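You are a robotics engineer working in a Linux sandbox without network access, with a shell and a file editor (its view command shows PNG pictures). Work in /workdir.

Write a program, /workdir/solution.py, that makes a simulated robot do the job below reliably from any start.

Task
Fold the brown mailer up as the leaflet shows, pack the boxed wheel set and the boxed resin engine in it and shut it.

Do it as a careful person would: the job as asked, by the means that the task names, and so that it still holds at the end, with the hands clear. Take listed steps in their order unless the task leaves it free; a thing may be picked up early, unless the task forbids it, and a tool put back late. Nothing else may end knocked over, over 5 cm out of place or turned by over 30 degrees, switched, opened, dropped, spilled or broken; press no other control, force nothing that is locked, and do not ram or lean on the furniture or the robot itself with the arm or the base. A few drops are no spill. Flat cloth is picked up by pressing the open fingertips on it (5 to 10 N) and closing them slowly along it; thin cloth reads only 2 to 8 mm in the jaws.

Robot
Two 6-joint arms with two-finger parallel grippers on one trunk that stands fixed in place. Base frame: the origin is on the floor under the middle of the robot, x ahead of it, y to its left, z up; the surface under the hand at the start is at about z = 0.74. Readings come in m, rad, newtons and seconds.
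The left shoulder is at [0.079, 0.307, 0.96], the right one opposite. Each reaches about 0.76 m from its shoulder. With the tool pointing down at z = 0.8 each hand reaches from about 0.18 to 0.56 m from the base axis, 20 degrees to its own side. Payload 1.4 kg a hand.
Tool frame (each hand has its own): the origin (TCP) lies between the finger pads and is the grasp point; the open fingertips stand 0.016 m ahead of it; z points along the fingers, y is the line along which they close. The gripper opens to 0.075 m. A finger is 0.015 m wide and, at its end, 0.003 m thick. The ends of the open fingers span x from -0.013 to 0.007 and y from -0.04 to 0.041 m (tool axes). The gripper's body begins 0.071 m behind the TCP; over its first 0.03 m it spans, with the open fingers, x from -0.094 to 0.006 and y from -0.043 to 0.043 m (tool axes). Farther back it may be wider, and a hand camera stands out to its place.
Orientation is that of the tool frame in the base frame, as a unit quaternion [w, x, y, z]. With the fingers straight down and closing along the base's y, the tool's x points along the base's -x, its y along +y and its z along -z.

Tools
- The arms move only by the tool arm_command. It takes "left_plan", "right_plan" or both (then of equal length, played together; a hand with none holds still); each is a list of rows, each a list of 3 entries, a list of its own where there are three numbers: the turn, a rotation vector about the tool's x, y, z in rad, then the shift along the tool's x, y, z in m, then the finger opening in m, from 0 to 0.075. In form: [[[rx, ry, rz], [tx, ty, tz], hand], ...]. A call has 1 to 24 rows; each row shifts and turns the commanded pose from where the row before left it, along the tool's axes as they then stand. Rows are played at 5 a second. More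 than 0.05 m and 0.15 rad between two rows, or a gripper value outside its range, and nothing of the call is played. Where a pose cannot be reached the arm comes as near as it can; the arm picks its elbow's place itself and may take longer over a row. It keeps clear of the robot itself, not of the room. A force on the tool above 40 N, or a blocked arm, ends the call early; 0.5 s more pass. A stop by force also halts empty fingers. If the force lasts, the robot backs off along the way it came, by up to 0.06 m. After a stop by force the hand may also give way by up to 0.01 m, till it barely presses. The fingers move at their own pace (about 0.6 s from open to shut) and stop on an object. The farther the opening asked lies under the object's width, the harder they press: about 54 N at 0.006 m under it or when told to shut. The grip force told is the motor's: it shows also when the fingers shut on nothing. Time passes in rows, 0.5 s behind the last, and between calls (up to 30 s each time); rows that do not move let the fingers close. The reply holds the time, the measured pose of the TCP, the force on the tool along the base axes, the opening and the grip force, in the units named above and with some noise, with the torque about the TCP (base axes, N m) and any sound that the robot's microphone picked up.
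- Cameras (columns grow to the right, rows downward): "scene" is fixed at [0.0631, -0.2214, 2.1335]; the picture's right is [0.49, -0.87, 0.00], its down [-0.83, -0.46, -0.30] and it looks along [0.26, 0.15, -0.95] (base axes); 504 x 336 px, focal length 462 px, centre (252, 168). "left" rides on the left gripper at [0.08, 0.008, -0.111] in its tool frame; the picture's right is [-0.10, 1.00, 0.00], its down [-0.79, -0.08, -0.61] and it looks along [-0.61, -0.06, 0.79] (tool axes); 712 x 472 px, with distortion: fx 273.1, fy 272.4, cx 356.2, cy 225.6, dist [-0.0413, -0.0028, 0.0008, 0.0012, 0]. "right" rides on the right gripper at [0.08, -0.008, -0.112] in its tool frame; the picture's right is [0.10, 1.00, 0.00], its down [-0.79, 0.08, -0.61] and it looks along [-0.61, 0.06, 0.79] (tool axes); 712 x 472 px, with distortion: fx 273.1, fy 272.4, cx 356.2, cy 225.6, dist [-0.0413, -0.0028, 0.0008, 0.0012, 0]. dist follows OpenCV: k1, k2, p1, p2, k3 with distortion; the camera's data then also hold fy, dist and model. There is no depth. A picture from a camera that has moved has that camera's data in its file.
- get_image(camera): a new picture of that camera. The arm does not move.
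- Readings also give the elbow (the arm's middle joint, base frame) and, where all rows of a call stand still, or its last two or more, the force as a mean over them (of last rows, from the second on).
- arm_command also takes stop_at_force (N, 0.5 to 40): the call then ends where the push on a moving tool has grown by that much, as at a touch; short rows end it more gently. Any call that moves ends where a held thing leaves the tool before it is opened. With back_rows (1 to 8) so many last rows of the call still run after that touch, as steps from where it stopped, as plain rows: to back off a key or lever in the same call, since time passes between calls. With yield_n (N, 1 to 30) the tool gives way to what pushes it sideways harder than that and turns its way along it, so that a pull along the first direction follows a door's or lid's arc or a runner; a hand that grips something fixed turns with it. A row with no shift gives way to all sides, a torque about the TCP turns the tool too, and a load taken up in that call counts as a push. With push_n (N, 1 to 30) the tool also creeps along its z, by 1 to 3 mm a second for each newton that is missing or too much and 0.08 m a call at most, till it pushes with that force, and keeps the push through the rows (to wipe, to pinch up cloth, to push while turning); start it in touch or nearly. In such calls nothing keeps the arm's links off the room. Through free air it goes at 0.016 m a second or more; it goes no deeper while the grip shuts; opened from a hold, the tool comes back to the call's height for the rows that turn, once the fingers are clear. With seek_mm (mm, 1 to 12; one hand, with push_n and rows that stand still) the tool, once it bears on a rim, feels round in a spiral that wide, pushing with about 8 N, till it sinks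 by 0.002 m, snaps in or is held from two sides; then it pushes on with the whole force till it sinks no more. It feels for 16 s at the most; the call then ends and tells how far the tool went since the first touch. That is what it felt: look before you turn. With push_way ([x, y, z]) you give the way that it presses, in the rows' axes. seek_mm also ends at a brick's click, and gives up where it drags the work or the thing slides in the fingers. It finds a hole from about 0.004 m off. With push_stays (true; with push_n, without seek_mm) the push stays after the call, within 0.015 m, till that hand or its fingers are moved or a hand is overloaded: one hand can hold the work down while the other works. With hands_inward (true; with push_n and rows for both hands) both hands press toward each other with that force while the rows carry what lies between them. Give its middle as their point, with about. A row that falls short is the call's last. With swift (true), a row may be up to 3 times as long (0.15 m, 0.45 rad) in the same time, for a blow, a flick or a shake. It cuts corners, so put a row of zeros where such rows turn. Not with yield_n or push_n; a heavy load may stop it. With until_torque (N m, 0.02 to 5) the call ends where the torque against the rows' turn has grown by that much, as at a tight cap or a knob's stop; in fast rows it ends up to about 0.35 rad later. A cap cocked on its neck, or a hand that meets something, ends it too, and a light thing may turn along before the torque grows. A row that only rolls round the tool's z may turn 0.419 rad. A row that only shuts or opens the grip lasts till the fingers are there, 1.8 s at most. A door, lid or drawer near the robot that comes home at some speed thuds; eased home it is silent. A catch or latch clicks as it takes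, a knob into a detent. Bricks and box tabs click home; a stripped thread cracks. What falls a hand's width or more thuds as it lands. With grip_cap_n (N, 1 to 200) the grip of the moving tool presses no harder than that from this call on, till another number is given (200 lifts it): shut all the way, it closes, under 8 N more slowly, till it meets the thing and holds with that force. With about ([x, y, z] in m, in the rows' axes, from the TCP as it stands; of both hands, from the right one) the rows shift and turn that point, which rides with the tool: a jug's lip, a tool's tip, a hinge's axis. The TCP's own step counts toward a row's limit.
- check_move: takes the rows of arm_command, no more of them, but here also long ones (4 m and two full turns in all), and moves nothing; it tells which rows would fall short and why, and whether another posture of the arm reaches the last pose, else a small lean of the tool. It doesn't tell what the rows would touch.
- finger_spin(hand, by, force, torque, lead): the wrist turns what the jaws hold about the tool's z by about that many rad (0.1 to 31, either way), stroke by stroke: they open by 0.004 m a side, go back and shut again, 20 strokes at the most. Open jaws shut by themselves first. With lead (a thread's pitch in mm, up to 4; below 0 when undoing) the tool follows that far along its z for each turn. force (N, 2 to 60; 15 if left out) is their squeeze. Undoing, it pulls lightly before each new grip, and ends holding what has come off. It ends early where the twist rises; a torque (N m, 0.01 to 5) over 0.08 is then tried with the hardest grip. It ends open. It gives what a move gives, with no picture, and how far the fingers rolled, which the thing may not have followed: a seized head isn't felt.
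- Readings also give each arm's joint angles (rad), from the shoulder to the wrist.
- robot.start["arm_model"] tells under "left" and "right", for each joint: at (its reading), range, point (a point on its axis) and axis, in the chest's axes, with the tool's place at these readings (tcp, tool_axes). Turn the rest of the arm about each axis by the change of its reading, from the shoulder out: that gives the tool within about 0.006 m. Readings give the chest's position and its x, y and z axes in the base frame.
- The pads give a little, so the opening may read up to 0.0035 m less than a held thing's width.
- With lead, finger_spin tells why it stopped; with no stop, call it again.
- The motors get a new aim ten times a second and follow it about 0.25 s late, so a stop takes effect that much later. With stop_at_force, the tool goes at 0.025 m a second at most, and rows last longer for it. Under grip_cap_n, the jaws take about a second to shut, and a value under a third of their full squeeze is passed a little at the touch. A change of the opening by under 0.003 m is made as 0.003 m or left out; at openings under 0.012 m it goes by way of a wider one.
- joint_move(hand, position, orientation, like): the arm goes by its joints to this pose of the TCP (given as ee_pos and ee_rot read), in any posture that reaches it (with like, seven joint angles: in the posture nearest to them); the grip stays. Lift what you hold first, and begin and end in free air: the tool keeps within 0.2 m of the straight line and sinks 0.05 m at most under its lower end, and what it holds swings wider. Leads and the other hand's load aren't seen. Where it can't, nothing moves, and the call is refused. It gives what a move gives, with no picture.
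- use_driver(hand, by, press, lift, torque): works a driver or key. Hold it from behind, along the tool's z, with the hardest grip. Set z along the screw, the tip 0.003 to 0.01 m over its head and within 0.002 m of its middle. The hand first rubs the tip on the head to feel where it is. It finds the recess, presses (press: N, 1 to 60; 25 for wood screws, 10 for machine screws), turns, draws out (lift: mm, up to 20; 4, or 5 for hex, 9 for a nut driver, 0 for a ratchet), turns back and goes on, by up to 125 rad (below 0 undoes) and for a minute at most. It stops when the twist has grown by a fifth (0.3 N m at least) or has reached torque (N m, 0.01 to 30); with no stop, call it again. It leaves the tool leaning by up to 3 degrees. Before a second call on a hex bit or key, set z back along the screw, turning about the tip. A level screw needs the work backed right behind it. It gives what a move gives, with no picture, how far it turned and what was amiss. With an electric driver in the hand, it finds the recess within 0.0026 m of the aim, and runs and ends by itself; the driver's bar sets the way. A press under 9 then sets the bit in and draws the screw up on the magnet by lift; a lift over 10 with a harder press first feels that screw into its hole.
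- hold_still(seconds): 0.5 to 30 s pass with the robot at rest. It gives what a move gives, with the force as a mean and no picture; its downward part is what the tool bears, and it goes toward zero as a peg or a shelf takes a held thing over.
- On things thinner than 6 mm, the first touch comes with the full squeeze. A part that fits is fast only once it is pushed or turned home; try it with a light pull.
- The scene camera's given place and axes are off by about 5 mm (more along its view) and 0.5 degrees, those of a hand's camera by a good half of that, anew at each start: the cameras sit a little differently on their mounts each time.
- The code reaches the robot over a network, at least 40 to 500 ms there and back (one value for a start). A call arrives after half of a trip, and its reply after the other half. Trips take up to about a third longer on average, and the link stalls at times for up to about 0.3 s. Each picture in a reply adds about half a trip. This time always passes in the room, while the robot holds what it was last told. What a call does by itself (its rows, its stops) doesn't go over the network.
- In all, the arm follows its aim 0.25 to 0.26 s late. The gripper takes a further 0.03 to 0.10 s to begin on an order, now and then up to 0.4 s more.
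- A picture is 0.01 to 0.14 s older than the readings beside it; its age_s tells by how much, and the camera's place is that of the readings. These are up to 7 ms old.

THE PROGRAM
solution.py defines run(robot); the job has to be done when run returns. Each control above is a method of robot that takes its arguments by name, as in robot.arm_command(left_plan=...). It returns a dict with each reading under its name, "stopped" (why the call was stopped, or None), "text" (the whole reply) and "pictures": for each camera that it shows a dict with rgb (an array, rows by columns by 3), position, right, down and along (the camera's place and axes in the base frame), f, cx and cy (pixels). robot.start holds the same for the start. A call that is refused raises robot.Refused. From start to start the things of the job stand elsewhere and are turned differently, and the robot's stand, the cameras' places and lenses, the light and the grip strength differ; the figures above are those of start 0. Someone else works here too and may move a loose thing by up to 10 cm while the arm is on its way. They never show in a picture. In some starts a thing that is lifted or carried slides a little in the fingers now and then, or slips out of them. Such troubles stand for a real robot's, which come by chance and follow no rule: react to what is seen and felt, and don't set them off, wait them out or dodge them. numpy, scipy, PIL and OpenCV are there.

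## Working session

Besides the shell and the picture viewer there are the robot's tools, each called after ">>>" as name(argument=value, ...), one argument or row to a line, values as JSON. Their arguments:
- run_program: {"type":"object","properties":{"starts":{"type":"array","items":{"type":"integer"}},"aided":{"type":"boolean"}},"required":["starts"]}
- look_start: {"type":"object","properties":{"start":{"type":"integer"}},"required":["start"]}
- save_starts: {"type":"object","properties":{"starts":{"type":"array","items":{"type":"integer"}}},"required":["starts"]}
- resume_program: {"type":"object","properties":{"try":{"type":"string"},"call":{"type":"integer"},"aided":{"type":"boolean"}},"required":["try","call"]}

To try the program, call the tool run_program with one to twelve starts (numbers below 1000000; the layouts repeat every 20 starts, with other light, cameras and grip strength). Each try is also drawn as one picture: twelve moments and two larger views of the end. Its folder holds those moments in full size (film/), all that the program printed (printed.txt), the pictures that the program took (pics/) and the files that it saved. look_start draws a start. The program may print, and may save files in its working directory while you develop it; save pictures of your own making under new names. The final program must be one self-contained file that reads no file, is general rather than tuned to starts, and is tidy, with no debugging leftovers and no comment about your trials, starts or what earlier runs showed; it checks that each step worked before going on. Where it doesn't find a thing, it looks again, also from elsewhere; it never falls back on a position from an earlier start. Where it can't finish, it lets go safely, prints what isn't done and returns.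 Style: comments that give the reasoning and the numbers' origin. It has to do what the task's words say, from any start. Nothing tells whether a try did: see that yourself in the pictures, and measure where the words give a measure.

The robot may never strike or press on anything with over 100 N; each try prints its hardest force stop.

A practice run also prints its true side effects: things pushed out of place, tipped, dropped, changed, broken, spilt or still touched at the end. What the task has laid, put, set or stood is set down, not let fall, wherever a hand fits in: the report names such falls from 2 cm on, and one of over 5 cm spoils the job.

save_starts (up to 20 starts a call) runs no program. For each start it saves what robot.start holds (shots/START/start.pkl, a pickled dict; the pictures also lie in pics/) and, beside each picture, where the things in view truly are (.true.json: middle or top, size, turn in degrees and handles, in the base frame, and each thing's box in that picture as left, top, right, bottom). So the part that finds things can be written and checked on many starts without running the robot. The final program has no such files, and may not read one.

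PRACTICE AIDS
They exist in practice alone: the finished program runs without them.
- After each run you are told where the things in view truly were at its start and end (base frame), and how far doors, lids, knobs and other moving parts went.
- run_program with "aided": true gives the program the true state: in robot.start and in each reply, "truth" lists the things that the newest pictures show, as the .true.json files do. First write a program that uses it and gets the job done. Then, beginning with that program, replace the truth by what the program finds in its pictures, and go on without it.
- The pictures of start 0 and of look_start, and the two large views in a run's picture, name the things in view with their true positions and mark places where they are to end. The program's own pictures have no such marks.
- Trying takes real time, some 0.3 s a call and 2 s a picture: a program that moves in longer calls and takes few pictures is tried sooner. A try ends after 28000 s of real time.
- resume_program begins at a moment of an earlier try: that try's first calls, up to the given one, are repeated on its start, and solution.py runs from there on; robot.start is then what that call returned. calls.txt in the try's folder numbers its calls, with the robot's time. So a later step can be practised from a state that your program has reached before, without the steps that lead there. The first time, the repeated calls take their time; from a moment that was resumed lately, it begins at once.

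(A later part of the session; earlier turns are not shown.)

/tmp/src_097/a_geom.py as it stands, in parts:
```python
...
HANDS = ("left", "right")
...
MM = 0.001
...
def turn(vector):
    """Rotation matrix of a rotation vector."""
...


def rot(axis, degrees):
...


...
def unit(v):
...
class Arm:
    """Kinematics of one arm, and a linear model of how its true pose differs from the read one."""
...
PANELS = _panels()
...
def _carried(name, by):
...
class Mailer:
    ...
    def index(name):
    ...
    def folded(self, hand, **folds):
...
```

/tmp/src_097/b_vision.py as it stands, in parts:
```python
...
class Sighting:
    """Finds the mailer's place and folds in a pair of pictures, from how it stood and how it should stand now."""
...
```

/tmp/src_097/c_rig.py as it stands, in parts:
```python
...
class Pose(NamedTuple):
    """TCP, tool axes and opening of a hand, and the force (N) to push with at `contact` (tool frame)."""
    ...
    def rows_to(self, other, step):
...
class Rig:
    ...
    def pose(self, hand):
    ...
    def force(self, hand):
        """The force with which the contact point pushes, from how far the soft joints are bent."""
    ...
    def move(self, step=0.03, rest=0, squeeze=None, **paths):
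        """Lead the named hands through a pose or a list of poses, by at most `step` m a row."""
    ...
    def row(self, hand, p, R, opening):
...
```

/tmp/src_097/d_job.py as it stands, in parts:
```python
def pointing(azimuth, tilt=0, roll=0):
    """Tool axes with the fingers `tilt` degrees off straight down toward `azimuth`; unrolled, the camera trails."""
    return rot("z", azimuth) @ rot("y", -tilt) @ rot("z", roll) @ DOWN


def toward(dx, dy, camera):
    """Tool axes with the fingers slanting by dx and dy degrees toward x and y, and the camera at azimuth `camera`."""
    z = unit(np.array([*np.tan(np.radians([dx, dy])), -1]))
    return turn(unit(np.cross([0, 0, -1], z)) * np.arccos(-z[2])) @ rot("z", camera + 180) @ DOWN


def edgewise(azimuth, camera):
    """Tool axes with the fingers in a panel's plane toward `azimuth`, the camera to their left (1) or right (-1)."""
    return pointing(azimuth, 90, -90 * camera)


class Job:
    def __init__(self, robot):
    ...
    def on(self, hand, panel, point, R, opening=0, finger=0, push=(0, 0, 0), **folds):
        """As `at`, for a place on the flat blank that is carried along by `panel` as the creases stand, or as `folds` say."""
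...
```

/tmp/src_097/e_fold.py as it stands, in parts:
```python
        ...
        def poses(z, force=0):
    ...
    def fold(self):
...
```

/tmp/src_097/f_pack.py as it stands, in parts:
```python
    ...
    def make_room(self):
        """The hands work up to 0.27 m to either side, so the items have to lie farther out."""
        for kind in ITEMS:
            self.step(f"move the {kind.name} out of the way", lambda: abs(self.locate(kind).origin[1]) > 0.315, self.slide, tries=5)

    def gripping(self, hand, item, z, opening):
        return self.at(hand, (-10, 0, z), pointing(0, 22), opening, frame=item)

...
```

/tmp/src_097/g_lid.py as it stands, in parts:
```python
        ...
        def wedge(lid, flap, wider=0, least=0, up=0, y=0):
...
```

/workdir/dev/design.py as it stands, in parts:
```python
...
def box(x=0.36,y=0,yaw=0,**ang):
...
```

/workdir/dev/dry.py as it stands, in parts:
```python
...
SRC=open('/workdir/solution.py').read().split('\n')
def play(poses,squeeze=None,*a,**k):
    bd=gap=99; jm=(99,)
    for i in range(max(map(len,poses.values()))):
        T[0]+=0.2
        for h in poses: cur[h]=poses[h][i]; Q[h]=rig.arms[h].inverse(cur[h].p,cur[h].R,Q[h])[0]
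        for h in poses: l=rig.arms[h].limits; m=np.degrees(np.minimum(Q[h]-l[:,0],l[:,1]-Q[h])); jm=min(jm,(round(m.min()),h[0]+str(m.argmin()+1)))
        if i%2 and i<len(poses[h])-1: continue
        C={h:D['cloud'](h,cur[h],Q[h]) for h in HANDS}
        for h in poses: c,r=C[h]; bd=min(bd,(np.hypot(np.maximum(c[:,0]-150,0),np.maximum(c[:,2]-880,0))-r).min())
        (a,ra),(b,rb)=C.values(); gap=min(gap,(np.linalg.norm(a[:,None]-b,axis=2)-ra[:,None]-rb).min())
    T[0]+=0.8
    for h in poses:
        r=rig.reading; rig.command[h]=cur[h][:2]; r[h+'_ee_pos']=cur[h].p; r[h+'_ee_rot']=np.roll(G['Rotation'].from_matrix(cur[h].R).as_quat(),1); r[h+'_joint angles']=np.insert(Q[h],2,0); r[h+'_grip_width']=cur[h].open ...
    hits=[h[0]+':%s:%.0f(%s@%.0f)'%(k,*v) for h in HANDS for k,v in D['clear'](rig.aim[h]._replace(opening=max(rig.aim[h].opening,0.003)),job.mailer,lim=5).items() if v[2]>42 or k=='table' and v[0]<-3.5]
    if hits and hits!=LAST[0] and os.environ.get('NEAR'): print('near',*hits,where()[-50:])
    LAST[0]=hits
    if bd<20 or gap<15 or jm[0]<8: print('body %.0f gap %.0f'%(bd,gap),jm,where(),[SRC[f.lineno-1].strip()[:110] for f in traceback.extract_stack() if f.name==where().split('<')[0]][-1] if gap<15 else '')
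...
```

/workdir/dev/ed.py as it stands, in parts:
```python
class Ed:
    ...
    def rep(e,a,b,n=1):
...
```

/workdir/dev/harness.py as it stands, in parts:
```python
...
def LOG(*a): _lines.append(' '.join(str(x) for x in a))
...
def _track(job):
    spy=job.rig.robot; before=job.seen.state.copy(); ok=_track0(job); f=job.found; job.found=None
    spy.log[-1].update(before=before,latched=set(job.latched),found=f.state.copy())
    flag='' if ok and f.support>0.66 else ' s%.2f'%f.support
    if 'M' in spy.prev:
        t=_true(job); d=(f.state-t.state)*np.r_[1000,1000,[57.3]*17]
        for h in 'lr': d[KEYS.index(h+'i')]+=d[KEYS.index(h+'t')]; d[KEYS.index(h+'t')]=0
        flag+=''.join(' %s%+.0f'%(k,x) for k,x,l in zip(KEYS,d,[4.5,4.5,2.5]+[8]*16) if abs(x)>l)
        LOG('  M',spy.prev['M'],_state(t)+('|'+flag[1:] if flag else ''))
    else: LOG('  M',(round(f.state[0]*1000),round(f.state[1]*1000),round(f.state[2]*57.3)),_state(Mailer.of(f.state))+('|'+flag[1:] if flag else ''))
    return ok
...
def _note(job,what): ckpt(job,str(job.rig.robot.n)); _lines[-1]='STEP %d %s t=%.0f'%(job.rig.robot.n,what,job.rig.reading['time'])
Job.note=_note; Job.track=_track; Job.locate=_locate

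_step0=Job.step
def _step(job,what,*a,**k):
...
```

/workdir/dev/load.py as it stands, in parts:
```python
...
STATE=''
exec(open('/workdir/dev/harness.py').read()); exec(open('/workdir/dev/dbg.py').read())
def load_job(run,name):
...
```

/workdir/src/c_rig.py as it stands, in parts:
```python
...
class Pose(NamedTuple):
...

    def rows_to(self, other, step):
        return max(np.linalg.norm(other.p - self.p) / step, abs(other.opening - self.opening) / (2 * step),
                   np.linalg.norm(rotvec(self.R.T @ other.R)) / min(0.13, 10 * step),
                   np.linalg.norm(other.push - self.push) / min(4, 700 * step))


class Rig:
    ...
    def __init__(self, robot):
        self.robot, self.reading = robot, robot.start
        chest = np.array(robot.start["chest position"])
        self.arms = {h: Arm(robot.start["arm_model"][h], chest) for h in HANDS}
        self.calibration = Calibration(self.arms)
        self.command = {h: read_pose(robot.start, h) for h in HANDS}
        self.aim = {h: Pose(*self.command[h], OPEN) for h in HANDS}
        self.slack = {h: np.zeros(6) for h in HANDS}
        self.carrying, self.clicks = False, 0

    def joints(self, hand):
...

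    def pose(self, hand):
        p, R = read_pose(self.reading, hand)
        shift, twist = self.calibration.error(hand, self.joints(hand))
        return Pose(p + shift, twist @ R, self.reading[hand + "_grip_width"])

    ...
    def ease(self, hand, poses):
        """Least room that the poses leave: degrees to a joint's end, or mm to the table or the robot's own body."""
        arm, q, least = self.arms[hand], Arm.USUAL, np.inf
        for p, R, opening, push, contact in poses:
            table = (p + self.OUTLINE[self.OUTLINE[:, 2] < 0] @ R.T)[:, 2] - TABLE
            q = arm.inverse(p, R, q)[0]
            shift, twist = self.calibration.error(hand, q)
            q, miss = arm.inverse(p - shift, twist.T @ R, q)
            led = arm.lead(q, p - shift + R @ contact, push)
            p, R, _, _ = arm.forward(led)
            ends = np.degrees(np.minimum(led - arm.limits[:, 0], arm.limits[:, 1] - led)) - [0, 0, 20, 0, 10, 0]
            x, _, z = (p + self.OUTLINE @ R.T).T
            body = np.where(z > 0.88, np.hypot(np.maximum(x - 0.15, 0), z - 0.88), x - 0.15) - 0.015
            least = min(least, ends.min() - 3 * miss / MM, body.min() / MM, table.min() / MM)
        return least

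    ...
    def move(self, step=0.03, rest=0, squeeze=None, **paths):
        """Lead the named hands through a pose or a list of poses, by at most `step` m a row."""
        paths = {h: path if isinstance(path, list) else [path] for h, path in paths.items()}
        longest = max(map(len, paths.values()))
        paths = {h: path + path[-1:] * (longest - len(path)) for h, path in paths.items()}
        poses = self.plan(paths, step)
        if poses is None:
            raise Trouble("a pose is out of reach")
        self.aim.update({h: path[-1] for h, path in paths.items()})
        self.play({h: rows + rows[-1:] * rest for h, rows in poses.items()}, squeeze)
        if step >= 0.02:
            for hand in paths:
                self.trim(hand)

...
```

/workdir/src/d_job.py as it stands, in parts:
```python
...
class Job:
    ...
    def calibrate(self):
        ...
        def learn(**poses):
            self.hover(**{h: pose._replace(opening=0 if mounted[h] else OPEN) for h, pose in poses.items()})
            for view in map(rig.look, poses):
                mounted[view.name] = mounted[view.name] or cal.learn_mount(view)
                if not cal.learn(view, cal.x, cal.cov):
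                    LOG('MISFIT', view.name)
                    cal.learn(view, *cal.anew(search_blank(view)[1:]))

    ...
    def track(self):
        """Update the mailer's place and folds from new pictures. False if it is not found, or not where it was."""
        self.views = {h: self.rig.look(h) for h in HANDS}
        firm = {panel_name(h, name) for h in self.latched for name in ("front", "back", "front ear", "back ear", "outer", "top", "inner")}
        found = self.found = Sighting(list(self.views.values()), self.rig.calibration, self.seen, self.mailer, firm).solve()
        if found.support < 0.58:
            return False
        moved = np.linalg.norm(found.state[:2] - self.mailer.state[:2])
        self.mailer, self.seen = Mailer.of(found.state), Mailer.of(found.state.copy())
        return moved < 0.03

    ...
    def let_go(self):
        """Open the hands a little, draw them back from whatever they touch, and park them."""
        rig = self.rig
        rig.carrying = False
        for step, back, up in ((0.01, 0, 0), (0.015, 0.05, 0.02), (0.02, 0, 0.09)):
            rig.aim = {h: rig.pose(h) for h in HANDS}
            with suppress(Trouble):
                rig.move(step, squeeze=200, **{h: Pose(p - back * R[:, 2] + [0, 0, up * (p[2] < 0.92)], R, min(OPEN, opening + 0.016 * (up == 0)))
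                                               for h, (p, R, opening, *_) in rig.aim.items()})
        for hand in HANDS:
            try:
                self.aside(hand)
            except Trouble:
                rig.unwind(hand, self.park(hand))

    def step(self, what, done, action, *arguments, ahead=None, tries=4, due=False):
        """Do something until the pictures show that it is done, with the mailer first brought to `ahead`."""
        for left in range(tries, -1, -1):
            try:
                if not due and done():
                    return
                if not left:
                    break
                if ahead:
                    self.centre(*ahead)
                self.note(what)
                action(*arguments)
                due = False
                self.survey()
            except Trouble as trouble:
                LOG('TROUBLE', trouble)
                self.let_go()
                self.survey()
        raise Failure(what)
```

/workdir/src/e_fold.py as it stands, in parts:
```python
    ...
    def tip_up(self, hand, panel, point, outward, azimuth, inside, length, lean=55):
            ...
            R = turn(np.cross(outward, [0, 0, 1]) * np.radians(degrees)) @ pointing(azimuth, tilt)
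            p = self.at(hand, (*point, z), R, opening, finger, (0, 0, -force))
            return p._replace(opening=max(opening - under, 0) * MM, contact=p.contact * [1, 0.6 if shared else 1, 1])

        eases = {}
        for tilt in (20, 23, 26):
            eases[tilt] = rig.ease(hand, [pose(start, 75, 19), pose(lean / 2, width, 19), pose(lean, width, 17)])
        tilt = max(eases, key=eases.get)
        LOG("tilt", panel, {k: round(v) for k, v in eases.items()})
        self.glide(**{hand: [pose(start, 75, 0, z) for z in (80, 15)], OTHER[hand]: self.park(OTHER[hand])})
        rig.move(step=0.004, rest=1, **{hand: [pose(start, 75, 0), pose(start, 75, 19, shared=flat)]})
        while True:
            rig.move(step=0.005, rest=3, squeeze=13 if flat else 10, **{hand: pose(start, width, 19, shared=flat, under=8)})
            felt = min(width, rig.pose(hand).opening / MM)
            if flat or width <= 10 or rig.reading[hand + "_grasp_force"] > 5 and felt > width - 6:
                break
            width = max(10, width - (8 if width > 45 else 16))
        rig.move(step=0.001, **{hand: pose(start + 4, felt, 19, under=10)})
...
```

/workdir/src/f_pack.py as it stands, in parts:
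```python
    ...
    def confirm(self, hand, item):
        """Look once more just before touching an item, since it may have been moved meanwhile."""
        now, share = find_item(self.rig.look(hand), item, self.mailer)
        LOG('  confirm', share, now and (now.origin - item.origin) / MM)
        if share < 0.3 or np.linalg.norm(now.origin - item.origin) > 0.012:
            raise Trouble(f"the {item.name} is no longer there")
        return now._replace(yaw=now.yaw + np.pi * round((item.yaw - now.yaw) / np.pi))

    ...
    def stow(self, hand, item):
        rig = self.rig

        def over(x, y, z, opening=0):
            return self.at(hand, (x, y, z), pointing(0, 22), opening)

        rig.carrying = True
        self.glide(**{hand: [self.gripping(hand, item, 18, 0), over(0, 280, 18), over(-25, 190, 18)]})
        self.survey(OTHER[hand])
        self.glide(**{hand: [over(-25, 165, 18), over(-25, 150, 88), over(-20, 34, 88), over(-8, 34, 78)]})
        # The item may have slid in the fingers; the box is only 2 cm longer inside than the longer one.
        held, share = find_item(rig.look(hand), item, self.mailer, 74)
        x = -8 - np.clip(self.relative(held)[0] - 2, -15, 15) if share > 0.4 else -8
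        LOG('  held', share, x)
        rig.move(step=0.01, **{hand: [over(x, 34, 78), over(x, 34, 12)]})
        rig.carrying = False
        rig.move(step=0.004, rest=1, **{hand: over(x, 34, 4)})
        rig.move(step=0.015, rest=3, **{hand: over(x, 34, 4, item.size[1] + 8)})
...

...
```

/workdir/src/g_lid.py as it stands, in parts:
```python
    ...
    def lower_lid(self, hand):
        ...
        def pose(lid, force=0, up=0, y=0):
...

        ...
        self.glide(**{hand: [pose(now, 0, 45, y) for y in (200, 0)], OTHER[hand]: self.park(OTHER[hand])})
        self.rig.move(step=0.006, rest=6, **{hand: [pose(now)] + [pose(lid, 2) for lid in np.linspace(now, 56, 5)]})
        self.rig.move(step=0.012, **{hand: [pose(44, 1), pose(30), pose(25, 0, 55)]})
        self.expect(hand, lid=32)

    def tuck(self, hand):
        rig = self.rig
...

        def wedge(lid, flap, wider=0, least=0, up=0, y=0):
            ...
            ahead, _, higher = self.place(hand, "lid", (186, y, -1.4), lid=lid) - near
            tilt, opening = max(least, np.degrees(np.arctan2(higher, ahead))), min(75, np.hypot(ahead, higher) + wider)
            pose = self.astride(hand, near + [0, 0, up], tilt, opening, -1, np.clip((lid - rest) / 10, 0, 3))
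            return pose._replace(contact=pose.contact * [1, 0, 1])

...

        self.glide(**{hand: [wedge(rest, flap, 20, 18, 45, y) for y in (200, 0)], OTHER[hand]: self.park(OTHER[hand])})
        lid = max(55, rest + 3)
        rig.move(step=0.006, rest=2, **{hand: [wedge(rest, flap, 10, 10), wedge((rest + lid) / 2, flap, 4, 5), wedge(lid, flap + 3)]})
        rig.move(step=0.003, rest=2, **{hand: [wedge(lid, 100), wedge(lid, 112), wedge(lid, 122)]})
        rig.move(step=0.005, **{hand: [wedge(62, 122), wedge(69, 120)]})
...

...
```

View /workdir/runs/097_start66/film.png

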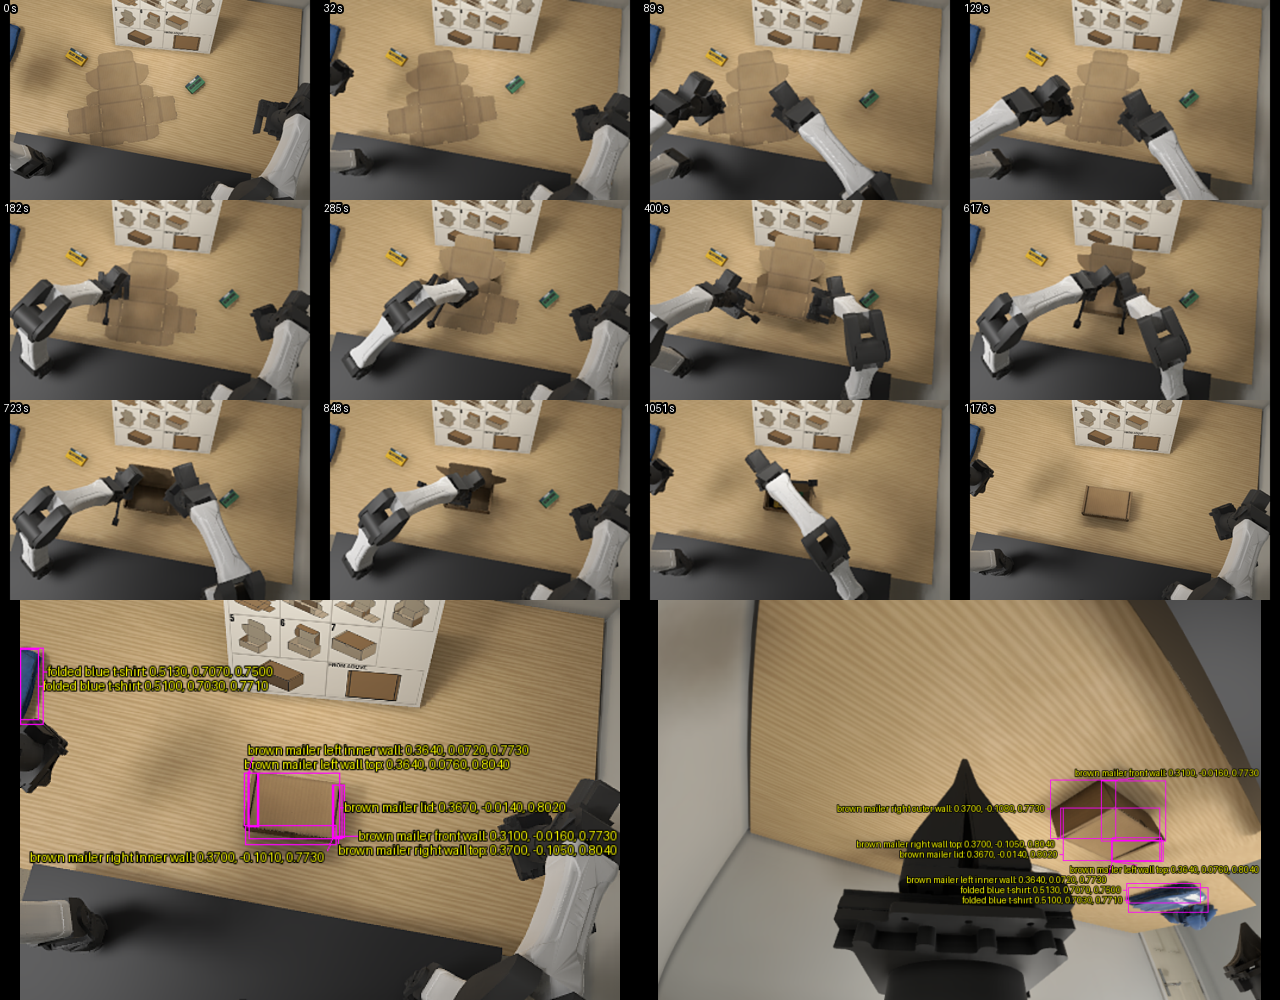

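```bash
cd /workdir; cat > /tmp/e.py <<'E'
exec(open('/workdir/dev/ed.py').read())
with Ed('g_') as e:
    e.rep('np.linspace(now, 56, 5)','np.linspace(now, 64, 6)')
    e.rep('[pose(44, 1), pose(30), pose(25, 0, 55)]','[pose(50, 1), pose(36), pose(30, 0, 55)]')
    e.rep('''            tilt, opening = max(least, np.degrees(np.arctan2(higher, ahead))), min(75, np.hypot(ahead, higher) + wider)
''','''            tilt = max(least, np.degrees(np.arctan2(higher, ahead)))
            normal, across = (rot("y", -angle)[:, 0] for angle in (lid, tilt))
            opening = min(75, normal @ [ahead, 0, higher] / (normal @ across) + wider)
''')
    e.rep('wedge(rest, flap, 20, 18, 45, y)','wedge(rest, flap, 30, 18, 45, y)')
    e.rep('''        rig.move(step=0.006, rest=2, **{hand: [wedge(rest, flap, 10, 10), wedge((rest + lid) / 2, flap, 4, 5), wedge(lid, flap + 3)]})
''','''        rig.move(step=0.006, rest=2, **{hand: [wedge(rest, flap, 14, 10), wedge(rest + 3, flap + 2, 3, 6),
                                               wedge((rest + lid) / 2 + 2, flap + 2, 3, 2), wedge(lid, flap + 3, 1)]})
''')
with Ed('d_') as e:
    e.rep("                    LOG('MISFIT', view.name)\n","")
    e.rep("found = self.found = ","found = ")
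    e.rep("                self.note(what)\n","")
    e.rep("""            except Trouble as trouble:
                LOG('TROUBLE', trouble)
""","""            except Trouble:
""")
with Ed('e_') as e:
    e.rep('''        LOG("tilt", panel, {k: round(v) for k, v in eases.items()})\n''','')
with Ed('f_') as e:
    e.rep("        LOG('  confirm', share, now and (now.origin - item.origin) / MM)\n","")
    e.rep("        LOG('  held', share, x)\n","")
s=open('/workdir/dev/harness.py').read()
s=s[:s.index('_step0=Job.step')]
s=s.replace("f=job.found; job.found=None","f=_FOUND[0]").replace("Job.note=_note; ","")
s+='''_step0,_solve0,_FOUND=Job.step,Sighting.solve,[None]
def _solve(s): _FOUND[0]=_solve0(s); return _FOUND[0]
def _step(job,what,done,action,*a,**k):
    if getattr(job,'resuming',False): k['due']=False
    def act(*a):
        job.note(what)
        try: action(*a)
        except Trouble as t: LOG('TROUBLE',t); raise
    return _step0(job,what,done,act,*a,**k)
def _note2(job,what): job.resuming=False; _note(job,what)
Job.step=_step; Job.note=_note2; Job.doubts=0; Sighting.solve=_solve
'''
open('/workdir/dev/harness.py','w').write(s)
E
python3 /tmp/e.py; grep -n "LOG" src/*.py; cat src/a_geom.py
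```

```text
import itertools
import re
from contextlib import suppress
from typing import NamedTuple

import cv2
import numpy as np
from scipy.linalg import block_diag
from scipy.ndimage import gaussian_filter1d
from scipy.spatial.transform import Rotation

HANDS = ("left", "right")
SIDE = {"left": 1, "right": -1}
OTHER = {"left": "right", "right": "left"}
TABLE = 0.74                      # table top; the calibration refers each arm to it
DOWN = np.diag([-1.0, 1.0, -1.0])  # fingers straight down, closing along y
OPEN = 0.075
MM = 0.001
CAMERA = np.array([0.08, 0.0, -0.111])   # a hand camera's place in its tool frame


# --------------------------------------------------------------------------- geometry

def turn(vector):
    """Rotation matrix of a rotation vector."""
    return cv2.Rodrigues(np.asarray(vector, float))[0]


def rot(axis, degrees):
    return turn(np.eye(3)["xyz".index(axis)] * np.radians(degrees))


def rotvec(matrix):
    return Rotation.from_matrix(matrix).as_rotvec()


def unit(v):
    return v / (np.linalg.norm(v, axis=-1, keepdims=True) + 1e-12)


def limited(v, most):
    return v * min(1, most / (np.linalg.norm(v) + 1e-12))


def dot(a, b):
    return (a * b).sum(-1)


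def apply(matrices, vectors):
    return np.einsum("...ij,...j->...i", matrices, vectors)


def read_pose(reply, hand):
    w, x, y, z = reply[hand + "_ee_rot"]
    return np.array(reply[hand + "_ee_pos"]), Rotation.from_quat([x, y, z, w]).as_matrix()


class Arm:
    """Kinematics of one arm, and a linear model of how its true pose differs from the read one."""

    JOINTS = [0, 1, 3, 4, 5, 6]   # the third of the seven readings is a dummy
    # Spread of the error terms: six joint zeros, sag of four joints, shift and tilt of the arm's foot.
    SPREAD = np.r_[np.radians([0.7, 1.0, 1.0, 3.5, 3.0, 3.0]), np.radians([0.5, 0.4, 0.6, 0.6]),
                   0.013, 0.011, 0.008, np.radians([0.8, 1.2])]
    STIFFNESS = np.array([80, 80, 80, 10, 10, 10])   # N m / rad: motor torque over the joint's lag
    USUAL = np.array([0, 0.2, 1.6, 1.3, 1.57, 0])   # elbow up, fingers down
    DRAG = np.radians([0.17, 0.4, 0.35, 0.25, 0.25, 0.28])   # friction leaves a joint this far behind

    def __init__(self, model, chest):
        j = self.JOINTS
        self.q0 = np.array(model["at"])[j]
        self.limits = np.array(model["range"])[j]
        self.points = np.array(model["point"])[j] + chest
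        self.axes = unit(np.array(model["axis"])[j])
        self.tcp = np.array(model["tcp"]) + chest
        self.tool = turn(rotvec(np.array(model["tool_axes"]).T))

    def forward(self, q):
        """TCP, tool axes, and a point and the direction of each joint's axis."""
        R, t, points, axes = np.eye(3), np.zeros(3), [], []
        for point, axis, angle in zip(self.points, self.axes, q - self.q0):
            points.append(R @ point + t)
            axes.append(R @ axis)
            R = R @ turn(axis * angle)
            t = points[-1] - R @ point
        return R @ self.tcp + t, R @ self.tool, np.array(points), np.array(axes)

    def inverse(self, p, R, q):
        """Joint angles for a pose, starting from q, and by how much (m) they miss it.

        A degree counts as one millimetre only, so at a joint's end the hand leans and keeps its place."""
        low, high = (self.limits + [0.03, -0.03]).T
        for _ in range(30):
            p1, R1, points, axes = self.forward(q)
            miss = np.r_[p - p1, 0.057 * rotvec(R @ R1.T)]
            J = np.vstack([np.cross(axes, p1 - points).T, 0.057 * axes.T])
            for _ in range(3):
                step = np.linalg.solve(J.T @ J + 5e-5 * np.eye(6), J.T @ miss)
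                blocked = (step > 0) & (q >= high) | (step < 0) & (q <= low)
                if not blocked.any():
                    break
                J = J * ~blocked
            if np.abs(step).max() < 2e-4:
                break
            q = np.clip(q + step * min(1.0, 0.4 / np.abs(step).max()), low, high)
        return q, np.linalg.norm(miss)

    def jacobian(self, q, at):
        """Shift of the point `at` and turn of the tool for each joint's turn."""
        _, _, points, axes = self.forward(q)
        return np.vstack([np.cross(axes, at - points).T, axes.T])

    def lead(self, q, at, force):
        """The joint angles to command so that the soft arm stands at q and pushes with `force` at `at`."""
        q = q + force @ self.jacobian(q, at)[:3] / self.STIFFNESS
        return np.clip(q, self.limits[:, 0] + 0.03, self.limits[:, 1] - 0.03)

    def error_basis(self, q, at):
        """Shift of the point `at` and turn of the tool for each error term."""
        _, R, points, axes = self.forward(q)
        J = self.jacobian(q, at)
        # A joint sags with the lever of the hand's weight, here as a share of the longest lever.
        lever = dot(axes, np.cross(points[5] - points, [0, 0, -1.0]))[1:5] / [0.45, 0.3, 0.11, 0.04]
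        tilt = np.vstack([np.cross(np.eye(3)[:2], at - points[0]).T, np.eye(3)[:, :2]])
        return np.hstack([J, J[:, 1:5] * lever, np.eye(6)[:, :3], tilt])


# --------------------------------------------------------------------------- the mailer

# Mailer frame: origin on the table under the middle of the bottom, x toward the lid, y to the left.
# Sizes in mm, as measured on the flat blank.
CARD = 2.8
HALF_X, HALF_Y, WALL = 56.5, 93.3, 63.0


def _panels():
    """name: (parent, point on the crease, its axis, outline); a fold counts positive inward."""
    def both(points):
        return points + [(x, -y) for x, y in points[::-1]]

    panels = {
        "bottom": (None, (0, 0), (0, 0), both([(-56.5, 93.3), (56.5, 93.3)])),
        "front": ("bottom", (-56.5, 0), (0, 1), both([(-119.4, 90), (-56.5, 90)])),
        "back": ("bottom", (56.5, 0), (0, -1), both([(56.5, 90), (119.4, 90)])),
        "lid": ("back", (119.4, 0), (0, -1), both([(119.4, 83), (229.2, 83)])),
        "flap": ("lid", (229.2, 0), (0, -1), both([(229.2, 78.7), (264, 78.7), (274, 76), (281.3, 68.7), (284, 58.7)])),
    }
    ear = [(58.5, 90), (58.5, 140), (62, 143.5), (100.5, 143.5), (114, 120), (117, 90)]
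    wing = [(121, 83), (123, 91.5), (130.5, 106), (144, 120), (166, 136.3), (201.5, 136.3), (219, 83)]
    for hand, s in SIDE.items():
        for name, parent, y0, outline in (
                ("front ear", "front", 90, [(-x, y) for x, y in ear]),
                ("back ear", "back", 90, ear),
                ("outer", "bottom", 93.3, [(-56.5, 93.3), (-56.5, 156.3), (56.5, 156.3), (56.5, 93.3)]),
                ("top", hand + " outer", 156.3, [(-54, 156.3), (-53.5, 163.1), (53.5, 163.1), (54, 156.3)]),
                ("inner", hand + " top", 163.1, [(-53.5, 163.1), (-50.5, 225), (50.5, 225), (53.5, 163.1)]),
                ("wing", "lid", 83, wing)):
            panels[f"{hand} {name}"] = (parent, (0, s * y0), (s, 0), [(x, s * y) for x, y in outline])
    return panels


PANELS = _panels()
NAMES = list(PANELS)


def panel_name(hand, name):
    """The full name of a panel; of a pair, the one on that hand's side."""
    name = name.replace("_", " ")
    return name if name in PANELS else f"{hand} {name}"


def _sides(name):
    """(start, end, outward normal) of each side of a panel's outline, in m."""
    corners = np.array([(x, y, 0) for x, y in PANELS[name][3]]) * MM
    for a, b in zip(corners, np.roll(corners, -1, 0)):
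        normal = unit(np.cross(b - a, [0, 0, 1]))
        yield a, b, normal * np.sign(normal @ (a - corners.mean(0)))


def _marks():
    """Points every 4 mm along cut edges and creases: panel, place, outward normal, is-crease."""
    def on_crease(point, name):
        _, (x, y), axis, outline = PANELS[name]
        k = 1 if axis[0] else 0
        ends = [c[1 - k] for c in outline if c[k] == (x, y)[k]]
        return abs(point[k] / MM - (x, y)[k]) < 0.1 and min(ends) - 8 < point[1 - k] / MM < max(ends) + 8

    rows = []
    for i, name in enumerate(NAMES):
        children = [n for n in NAMES if PANELS[n][0] == name]
        for a, b, normal in _sides(name):
            count = int(np.linalg.norm(b - a) / 0.004)
            for share in (np.arange(count if count > 1 else 0) + 0.5) / max(count, 1):
                point = a + (b - a) * share
                if not any(on_crease(point, child) for child in children):
                    rows.append((i, point, normal, i > 0 and on_crease(point, name)))
    return [np.array(column) for column in zip(*rows)]


MARK_PANEL, MARK_AT, MARK_NORMAL, MARK_CREASE = _marks()
# Each panel drawn on the flat blank, one cell to the mm: SHAPES[panel, y + 300, x + 300].
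SHAPES = np.array([cv2.fillPoly(np.zeros((600, 600), np.uint8), [np.round(np.add(outline, 300)).astype(np.int32)], 1) > 0
                   for *_, outline in PANELS.values()])
PIVOTS = np.array([(*point, 0) for _, point, _, _ in PANELS.values()]) * MM
HINGES = np.array([(*axis, parent is None) for parent, _, axis, _ in PANELS.values()], float)


def _carried(name, by):
    return name is not None and (name == by or _carried(PANELS[name][0], by))


CARRIES = np.array([[_carried(name, by) for name in NAMES] for by in NAMES])


class Mailer:
    """state: x, y, yaw, then the fold angle (rad) of each panel but the bottom."""

    def __init__(self, x, y, yaw):
        self.state = np.r_[x, y, yaw, np.zeros(len(NAMES) - 1)]

    @staticmethod
    def index(name):
        return 2 + NAMES.index(name)

    def __getitem__(self, name):
        return float(np.degrees(self.state[self.index(name)]))

    def __setitem__(self, name, degrees):
        self.state[self.index(name)] = np.radians(degrees)

    @staticmethod
    def of(state):
        """A mailer in that state; with several states in rows, the geometry is worked out for all at once."""
        mailer = Mailer(0, 0, 0)
        mailer.state = state
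        return mailer

    def moved(self, change):
        return Mailer.of(self.state + change)

    def folded(self, hand, **folds):
        other = self.moved(0)
        for name, degrees in folds.items():
            other[panel_name(hand, name)] = degrees
        return other

    @property
    def axes(self):
        return turn([0, 0, self.state[2]])

    @property
    def origin(self):
        return np.array([self.state[0], self.state[1], TABLE])

    def frames(self):
        """For each panel the turn and shift that take its flat mid-plane to the base frame."""
        turns = self.state[..., 2:, None] * HINGES
        Rs = Rotation.from_rotvec(turns.reshape(-1, 3)).as_matrix().reshape(*turns.shape, 3)
        ts = PIVOTS - apply(Rs, PIVOTS)
        ts[..., 0, :2], ts[..., 0, 2] = self.state[..., :2], TABLE + CARD / 2 * MM
        for i, name in enumerate(NAMES[1:], 1):
            k = NAMES.index(PANELS[name][0])
            ts[..., i, :] = ts[..., k, :] + apply(Rs[..., k, :, :], ts[..., i, :])
            Rs[..., i, :, :] = Rs[..., k, :, :] @ Rs[..., i, :, :]
        return Rs, ts

    def marks(self, k=slice(None)):
        """Place, outward normal and face normal of the marks k."""
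        Rs, ts = self.frames()
        R = Rs[..., MARK_PANEL[k], :, :]
        return apply(R, MARK_AT[k]) + ts[..., MARK_PANEL[k], :], apply(R, MARK_NORMAL[k]), R[..., 2]

    def cover(self, eye, points):
        """Whether a panel hides each point from `eye`, and whether the line of sight meets any panel at all."""
        Rs, ts = (part.astype(np.float32) for part in self.frames())
        start = (eye - ts).astype(np.float32)[..., None, :] @ Rs
        ray = (points - eye).astype(np.float32)[..., None, :, :] @ Rs
        share = -start[..., 2] / (ray[..., 2] + 1e-9)
        x, y = (np.clip((start[..., i] + ray[..., i] * share) / MM + 300.5, 0, 599).astype(np.int32) for i in (0, 1))
        meets = SHAPES.take((np.arange(len(NAMES), dtype=np.int32)[:, None] * 600 + y) * 600 + x) & (share > 0)
        return (meets & ((1 - share) * np.abs(ray[..., 2]) > 2 * MM)).any(-2), meets.any(-2)

    def motion(self, k, at):
        """How the marks k move with each entry of the state: (marks, state, 3)."""
        Rs, ts = self.frames()
        turning = np.cross(apply(Rs, HINGES), at[:, None] - apply(Rs, PIVOTS) - ts) * CARRIES.T[MARK_PANEL[k], :, None]
        return np.hstack([np.tile(np.eye(3)[:2], (len(k), 1, 1)), turning])


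class Item(NamedTuple):
    """One of the boxes to pack: its size (mm), its paint, and where it lies, with its length along `yaw`."""
    name: str
    size: tuple
    paint: int
    origin: np.ndarray = None
    yaw: float = 0.0

    @property
    def axes(self):
        return turn([0, 0, self.yaw])


YELLOW, GREEN = 1, -1
ITEMS = Item("wheel set", (85, 48, 19), YELLOW), Item("resin engine", (75, 45, 18), GREEN)
```

```bash
cd /workdir; python3 - <<'E'
s=open('dev/dry.py').read()
if 'HASH' not in s:
    s=s.replace("def play(poses,squeeze=None,*a,**k):\n","HASH=[]\ndef play(poses,squeeze=None,*a,**k):\n    HASH.append((squeeze,{h:np.array([np.r_[P.p,P.R.ravel(),P.opening] for P in r]) for h,r in poses.items()}))\n")
    s+="pickle.dump(HASH,open(os.environ.get('OUT','/tmp/dry.pkl'),'wb'))\n"
    open('dev/dry.py','w').write(s)
open('dev/same.py','w').write('''import pickle,numpy as np
a,b=(pickle.load(open(f,'rb')) for f in('/tmp/dry0.pkl','/tmp/dry.pkl')); print(len(a),len(b))
for i,((s,x),(t,y)) in enumerate(zip(a,b)):
    if s!=t or set(x)!=set(y) or any(x[h].shape!=y[h].shape or abs(x[h]-y[h]).max()>1e-6 for h in x): print('differs at',i); break
else: print('same')
''')
E
python3 dev/mk.py x1 097_start76 cal && OUT=/tmp/dry0.pkl python3 dev/dry.py | grep  "tuck\|lower\|dry ok\|UNRE" | cut -c1-160; cp -r src /tmp/src_pre_tidy
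cat > /tmp/e.py <<'E'
exec(open('/workdir/dev/ed.py').read())
with Ed('a_') as e:
    e.s='''"""Fold a roll-end mailer as its leaflet shows, pack two boxed items in it and shut it.

Three facts shape the program.

* The hands lie some millimetres and degrees from where they are read. So the flat blank serves as a chart:
  pictures of it from the working postures give each arm's errors (Calibration).
* The joints are soft. A push is made by commanding each joint ahead of its place, by the torque that the push
  takes over the joint's stiffness (Arm.lead). So every pose can carry a force.
* A crease springs back to about 0.565 of the farthest angle that it was bent to. So each panel is bent well past
  where it should rest: 116 degrees leave an ear at 65, 137 leave a wall at 77, 164 leave a wing at 93.

The mailer is modelled as a tree of rigid panels. After every piece of work its place and fold angles are fitted to
the hand cameras' pictures (Sighting), and the work is repeated until that fit shows it done (Workbench.step).
"""
'''+e.s
    e.rep('''TABLE = 0.74                      # table top; the calibration refers each arm to it
DOWN = np.diag([-1.0, 1.0, -1.0])  # fingers straight down, closing along y
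OPEN = 0.075
MM = 0.001
CAMERA = np.array([0.08, 0.0, -0.111])   # a hand camera's place in its tool frame
''','''MM = 0.001
TABLE = 0.74                             # height of the table top; the calibration refers each arm to it
OPEN = 0.075                             # widest opening of the fingers
DOWN = np.diag([-1.0, 1.0, -1.0])        # tool axes with the fingers straight down, closing along y
CAMERA = np.array([0.08, 0.0, -0.111])   # a hand camera's place in its tool frame
''')
    e.rep('''    JOINTS = [0, 1, 3, 4, 5, 6]   # the third of the seven readings is a dummy
    # Spread of the error terms: six joint zeros, sag of four joints, shift and tilt of the arm's foot.
''','''    JOINTS = [0, 1, 3, 4, 5, 6]                              # the third of the seven readings never moves
    STIFFNESS = np.array([80, 80, 80, 10, 10, 10])           # N m / rad: motor torque over the joint's lag
    DRAG = np.radians([0.17, 0.4, 0.35, 0.25, 0.25, 0.28])   # friction leaves a joint this far behind its command
    USUAL = np.array([0, 0.2, 1.6, 1.3, 1.57, 0])            # elbow up, fingers down
    # Spread of the error terms: six joint zeros, sag of four joints, shift and tilt of the arm's foot.
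    # The wrist takes most of the 2 to 6 degrees by which the hands are said to be off.
''')
    e.rep('''    STIFFNESS = np.array([80, 80, 80, 10, 10, 10])   # N m / rad: motor torque over the joint's lag
    USUAL = np.array([0, 0.2, 1.6, 1.3, 1.57, 0])   # elbow up, fingers down
    DRAG = np.radians([0.17, 0.4, 0.35, 0.25, 0.25, 0.28])   # friction leaves a joint this far behind
''','')
    e.rep('''            for _ in range(3):
                step =''','''            # Damped least squares; a joint that would pass its end is left out and the step worked out again.
            for _ in range(3):
                step =''')
    e.rep('''    return name is not None and (name == by or _carried(PANELS[name][0], by))
''','''    """Whether a panel moves when the panel `by` is folded."""
    return name is not None and (name == by or _carried(PANELS[name][0], by))
''')
    e.rep('''HINGES = np.array''','''# The bottom's "hinge" is the upright axis, so that the yaw is handled like a fold.
HINGES = np.array''')
    e.rep('''    """state: x, y, yaw, then the fold angle (rad) of each panel but the bottom."""''','''    """state: x, y, yaw, then the fold angle (rad) of each panel but the bottom. mailer[name] is in degrees."""''')
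    e.rep('''def read_pose(''','''def pointing(azimuth, tilt=0, roll=0):
    """Tool axes with the fingers `tilt` degrees off straight down toward `azimuth`; unrolled, the camera trails."""
    return rot("z", azimuth) @ rot("y", -tilt) @ rot("z", roll) @ DOWN


def toward(dx, dy, camera):
    """Tool axes with the fingers slanting by dx and dy degrees toward x and y, and the camera at azimuth `camera`."""
    z = unit(np.array([*np.tan(np.radians([dx, dy])), -1]))
    return turn(unit(np.cross([0, 0, -1], z)) * np.arccos(-z[2])) @ rot("z", camera + 180) @ DOWN


def edgewise(azimuth, camera):
    """Tool axes with the fingers in a panel's plane toward `azimuth`, the camera to their left (1) or right (-1)."""
    return pointing(azimuth, 90, -90 * camera)


def read_pose(''')
with Ed('c_') as e:
    e.rep('''    def rows_to(self, other, step):
''','''    def rows_to(self, other, step):
        """Rows needed at `step` m a row. Turn, opening and push keep pace; 0.13 rad stays under a row's limit."""
''')
    e.rep('''        self.command = {h: read_pose(robot.start, h) for h in HANDS}
        self.aim = {h: Pose(*self.command[h], OPEN) for h in HANDS}
        self.slack = {h: np.zeros(6) for h in HANDS}
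        self.carrying, self.clicks = False, 0
''','''        self.command = {h: read_pose(robot.start, h) for h in HANDS}   # what the robot was last told
        self.aim = {h: Pose(*self.command[h], OPEN) for h in HANDS}    # where that should truly bring the hands
        self.slack = {h: np.zeros(6) for h in HANDS}                   # the part of the command that makes up for friction
        self.carrying = False                                          # whether an item is on its way in a hand
        self.clicks = 0                                                # how many calls have heard a click
''')
    e.rep('''    def pose(self, hand):
''','''    def pose(self, hand):
        """Where the hand truly is."""
''')
    e.rep('''            ends = np.degrees(''','''            # The elbow is kept well bent and the wrist from lining up; the robot keeps out of x < 0.15, z < 0.88.
            ends = np.degrees(''')
    e.rep('''by at most `step` m a row."""
''','''by at most `step` m a row.

        `rest` rows more let the soft arms and the fingers arrive; `squeeze` caps the grip (N) from now on."""
''')
E
python3 /tmp/e.py
python3 - <<'E'
import re
def grab(path):
    s=open(path).read(); out={}
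    ms=list(re.finditer(r'^    def (\w+)\(',s,re.M))
    for m,n in zip(ms,ms[1:]+[None]): out[m.group(1)]=s[m.start():n.start() if n else len(s)].rstrip('\n')+'\n'
    return out
M={}
for f in 'd_job e_fold f_pack g_lid'.split(): M.update(grab(f'/workdir/src/{f}.py'))
used=set()
def put(names):
    out=[]
    for n in names.split():
        if n[0]=='#': out.append('    # ---- '+n[1:].replace('_',' ')+'\n')
        else: out.append(M[n]); used.add(n)
    return '\n'.join(out)
bar='# '+'-'*75+' '
open('/workdir/src/d_job.py','w').write(bar+'''what all steps share

class Workbench:
    """The robot at the mailer.

    Places are in mm in the mailer's frame, angles in degrees and forces in N. They are written for the left hand
    and mirrored for the right one. A place on a panel is given by where it lies on the flat blank."""

'''+put('__init__ #poses at on place tip park #looking find_blank calibrate lookout track survey expect #handling_card glide hover aside lift press anchor shove take check_grip bend leave let_go #steps past step drag carry centre'.replace(' past',''))+'\n\n')
open('/workdir/src/e_fold.py','w').write(bar+'''the leaflet's steps 2 to 5

class Folding(Workbench):
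    """From the flat blank to the open box."""

'''+put('#off_the_table tip_up tip_ear start_back hook_side tip_front #walls_and_ears raise_front fold_front_ear raise_back fold_back_ear finish_back_ear #sides straighten_wing raise_side pinching clamping meet_side overbend_side erect roll seat close_side press_home fold')+'\n\n')
open('/workdir/src/f_pack.py','w').write(bar+'''the items

class Packing(Workbench):
    """Clearing the two items out of the way, and later putting them into the box."""

'''+put('glimpses relative inside locate confirm room slide make_room gripping fetch stow pack')+'\n\n')
open('/workdir/src/g_lid.py','w').write(bar+'''the leaflet's steps 6 and 7

class Shutting(Workbench):
    """Folding the lid's wings and tuck flap in, and tucking the lid into the box."""

'''+put('holding hold_box free_box crease_wing crease_flap astride pinch_flap pinch_wing lower_lid tuck shut')+'\n\n')
open('/workdir/src/h_run.py','w').write(bar+'''the whole job

class Job(Folding, Packing, Shutting):
'''+put('prepare'))
print(set(M)-used)
E
python3 dev/mk.py x1 097_start76 cal && python3 dev/dry.py | grep "dry ok"; python3 dev/same.py
```

```text
/workdir/runs/097_start76 37
-- crease the tuck flap 917
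-- fold the tuck flap in 955
-- lower the lid 1029
PATH left L:0(f+1@15 row2/10) lift<tuck<act
dry ok, 1081 s
set()
/workdir/runs/097_start76 37
dry ok, 1081 s
396 396
same
```

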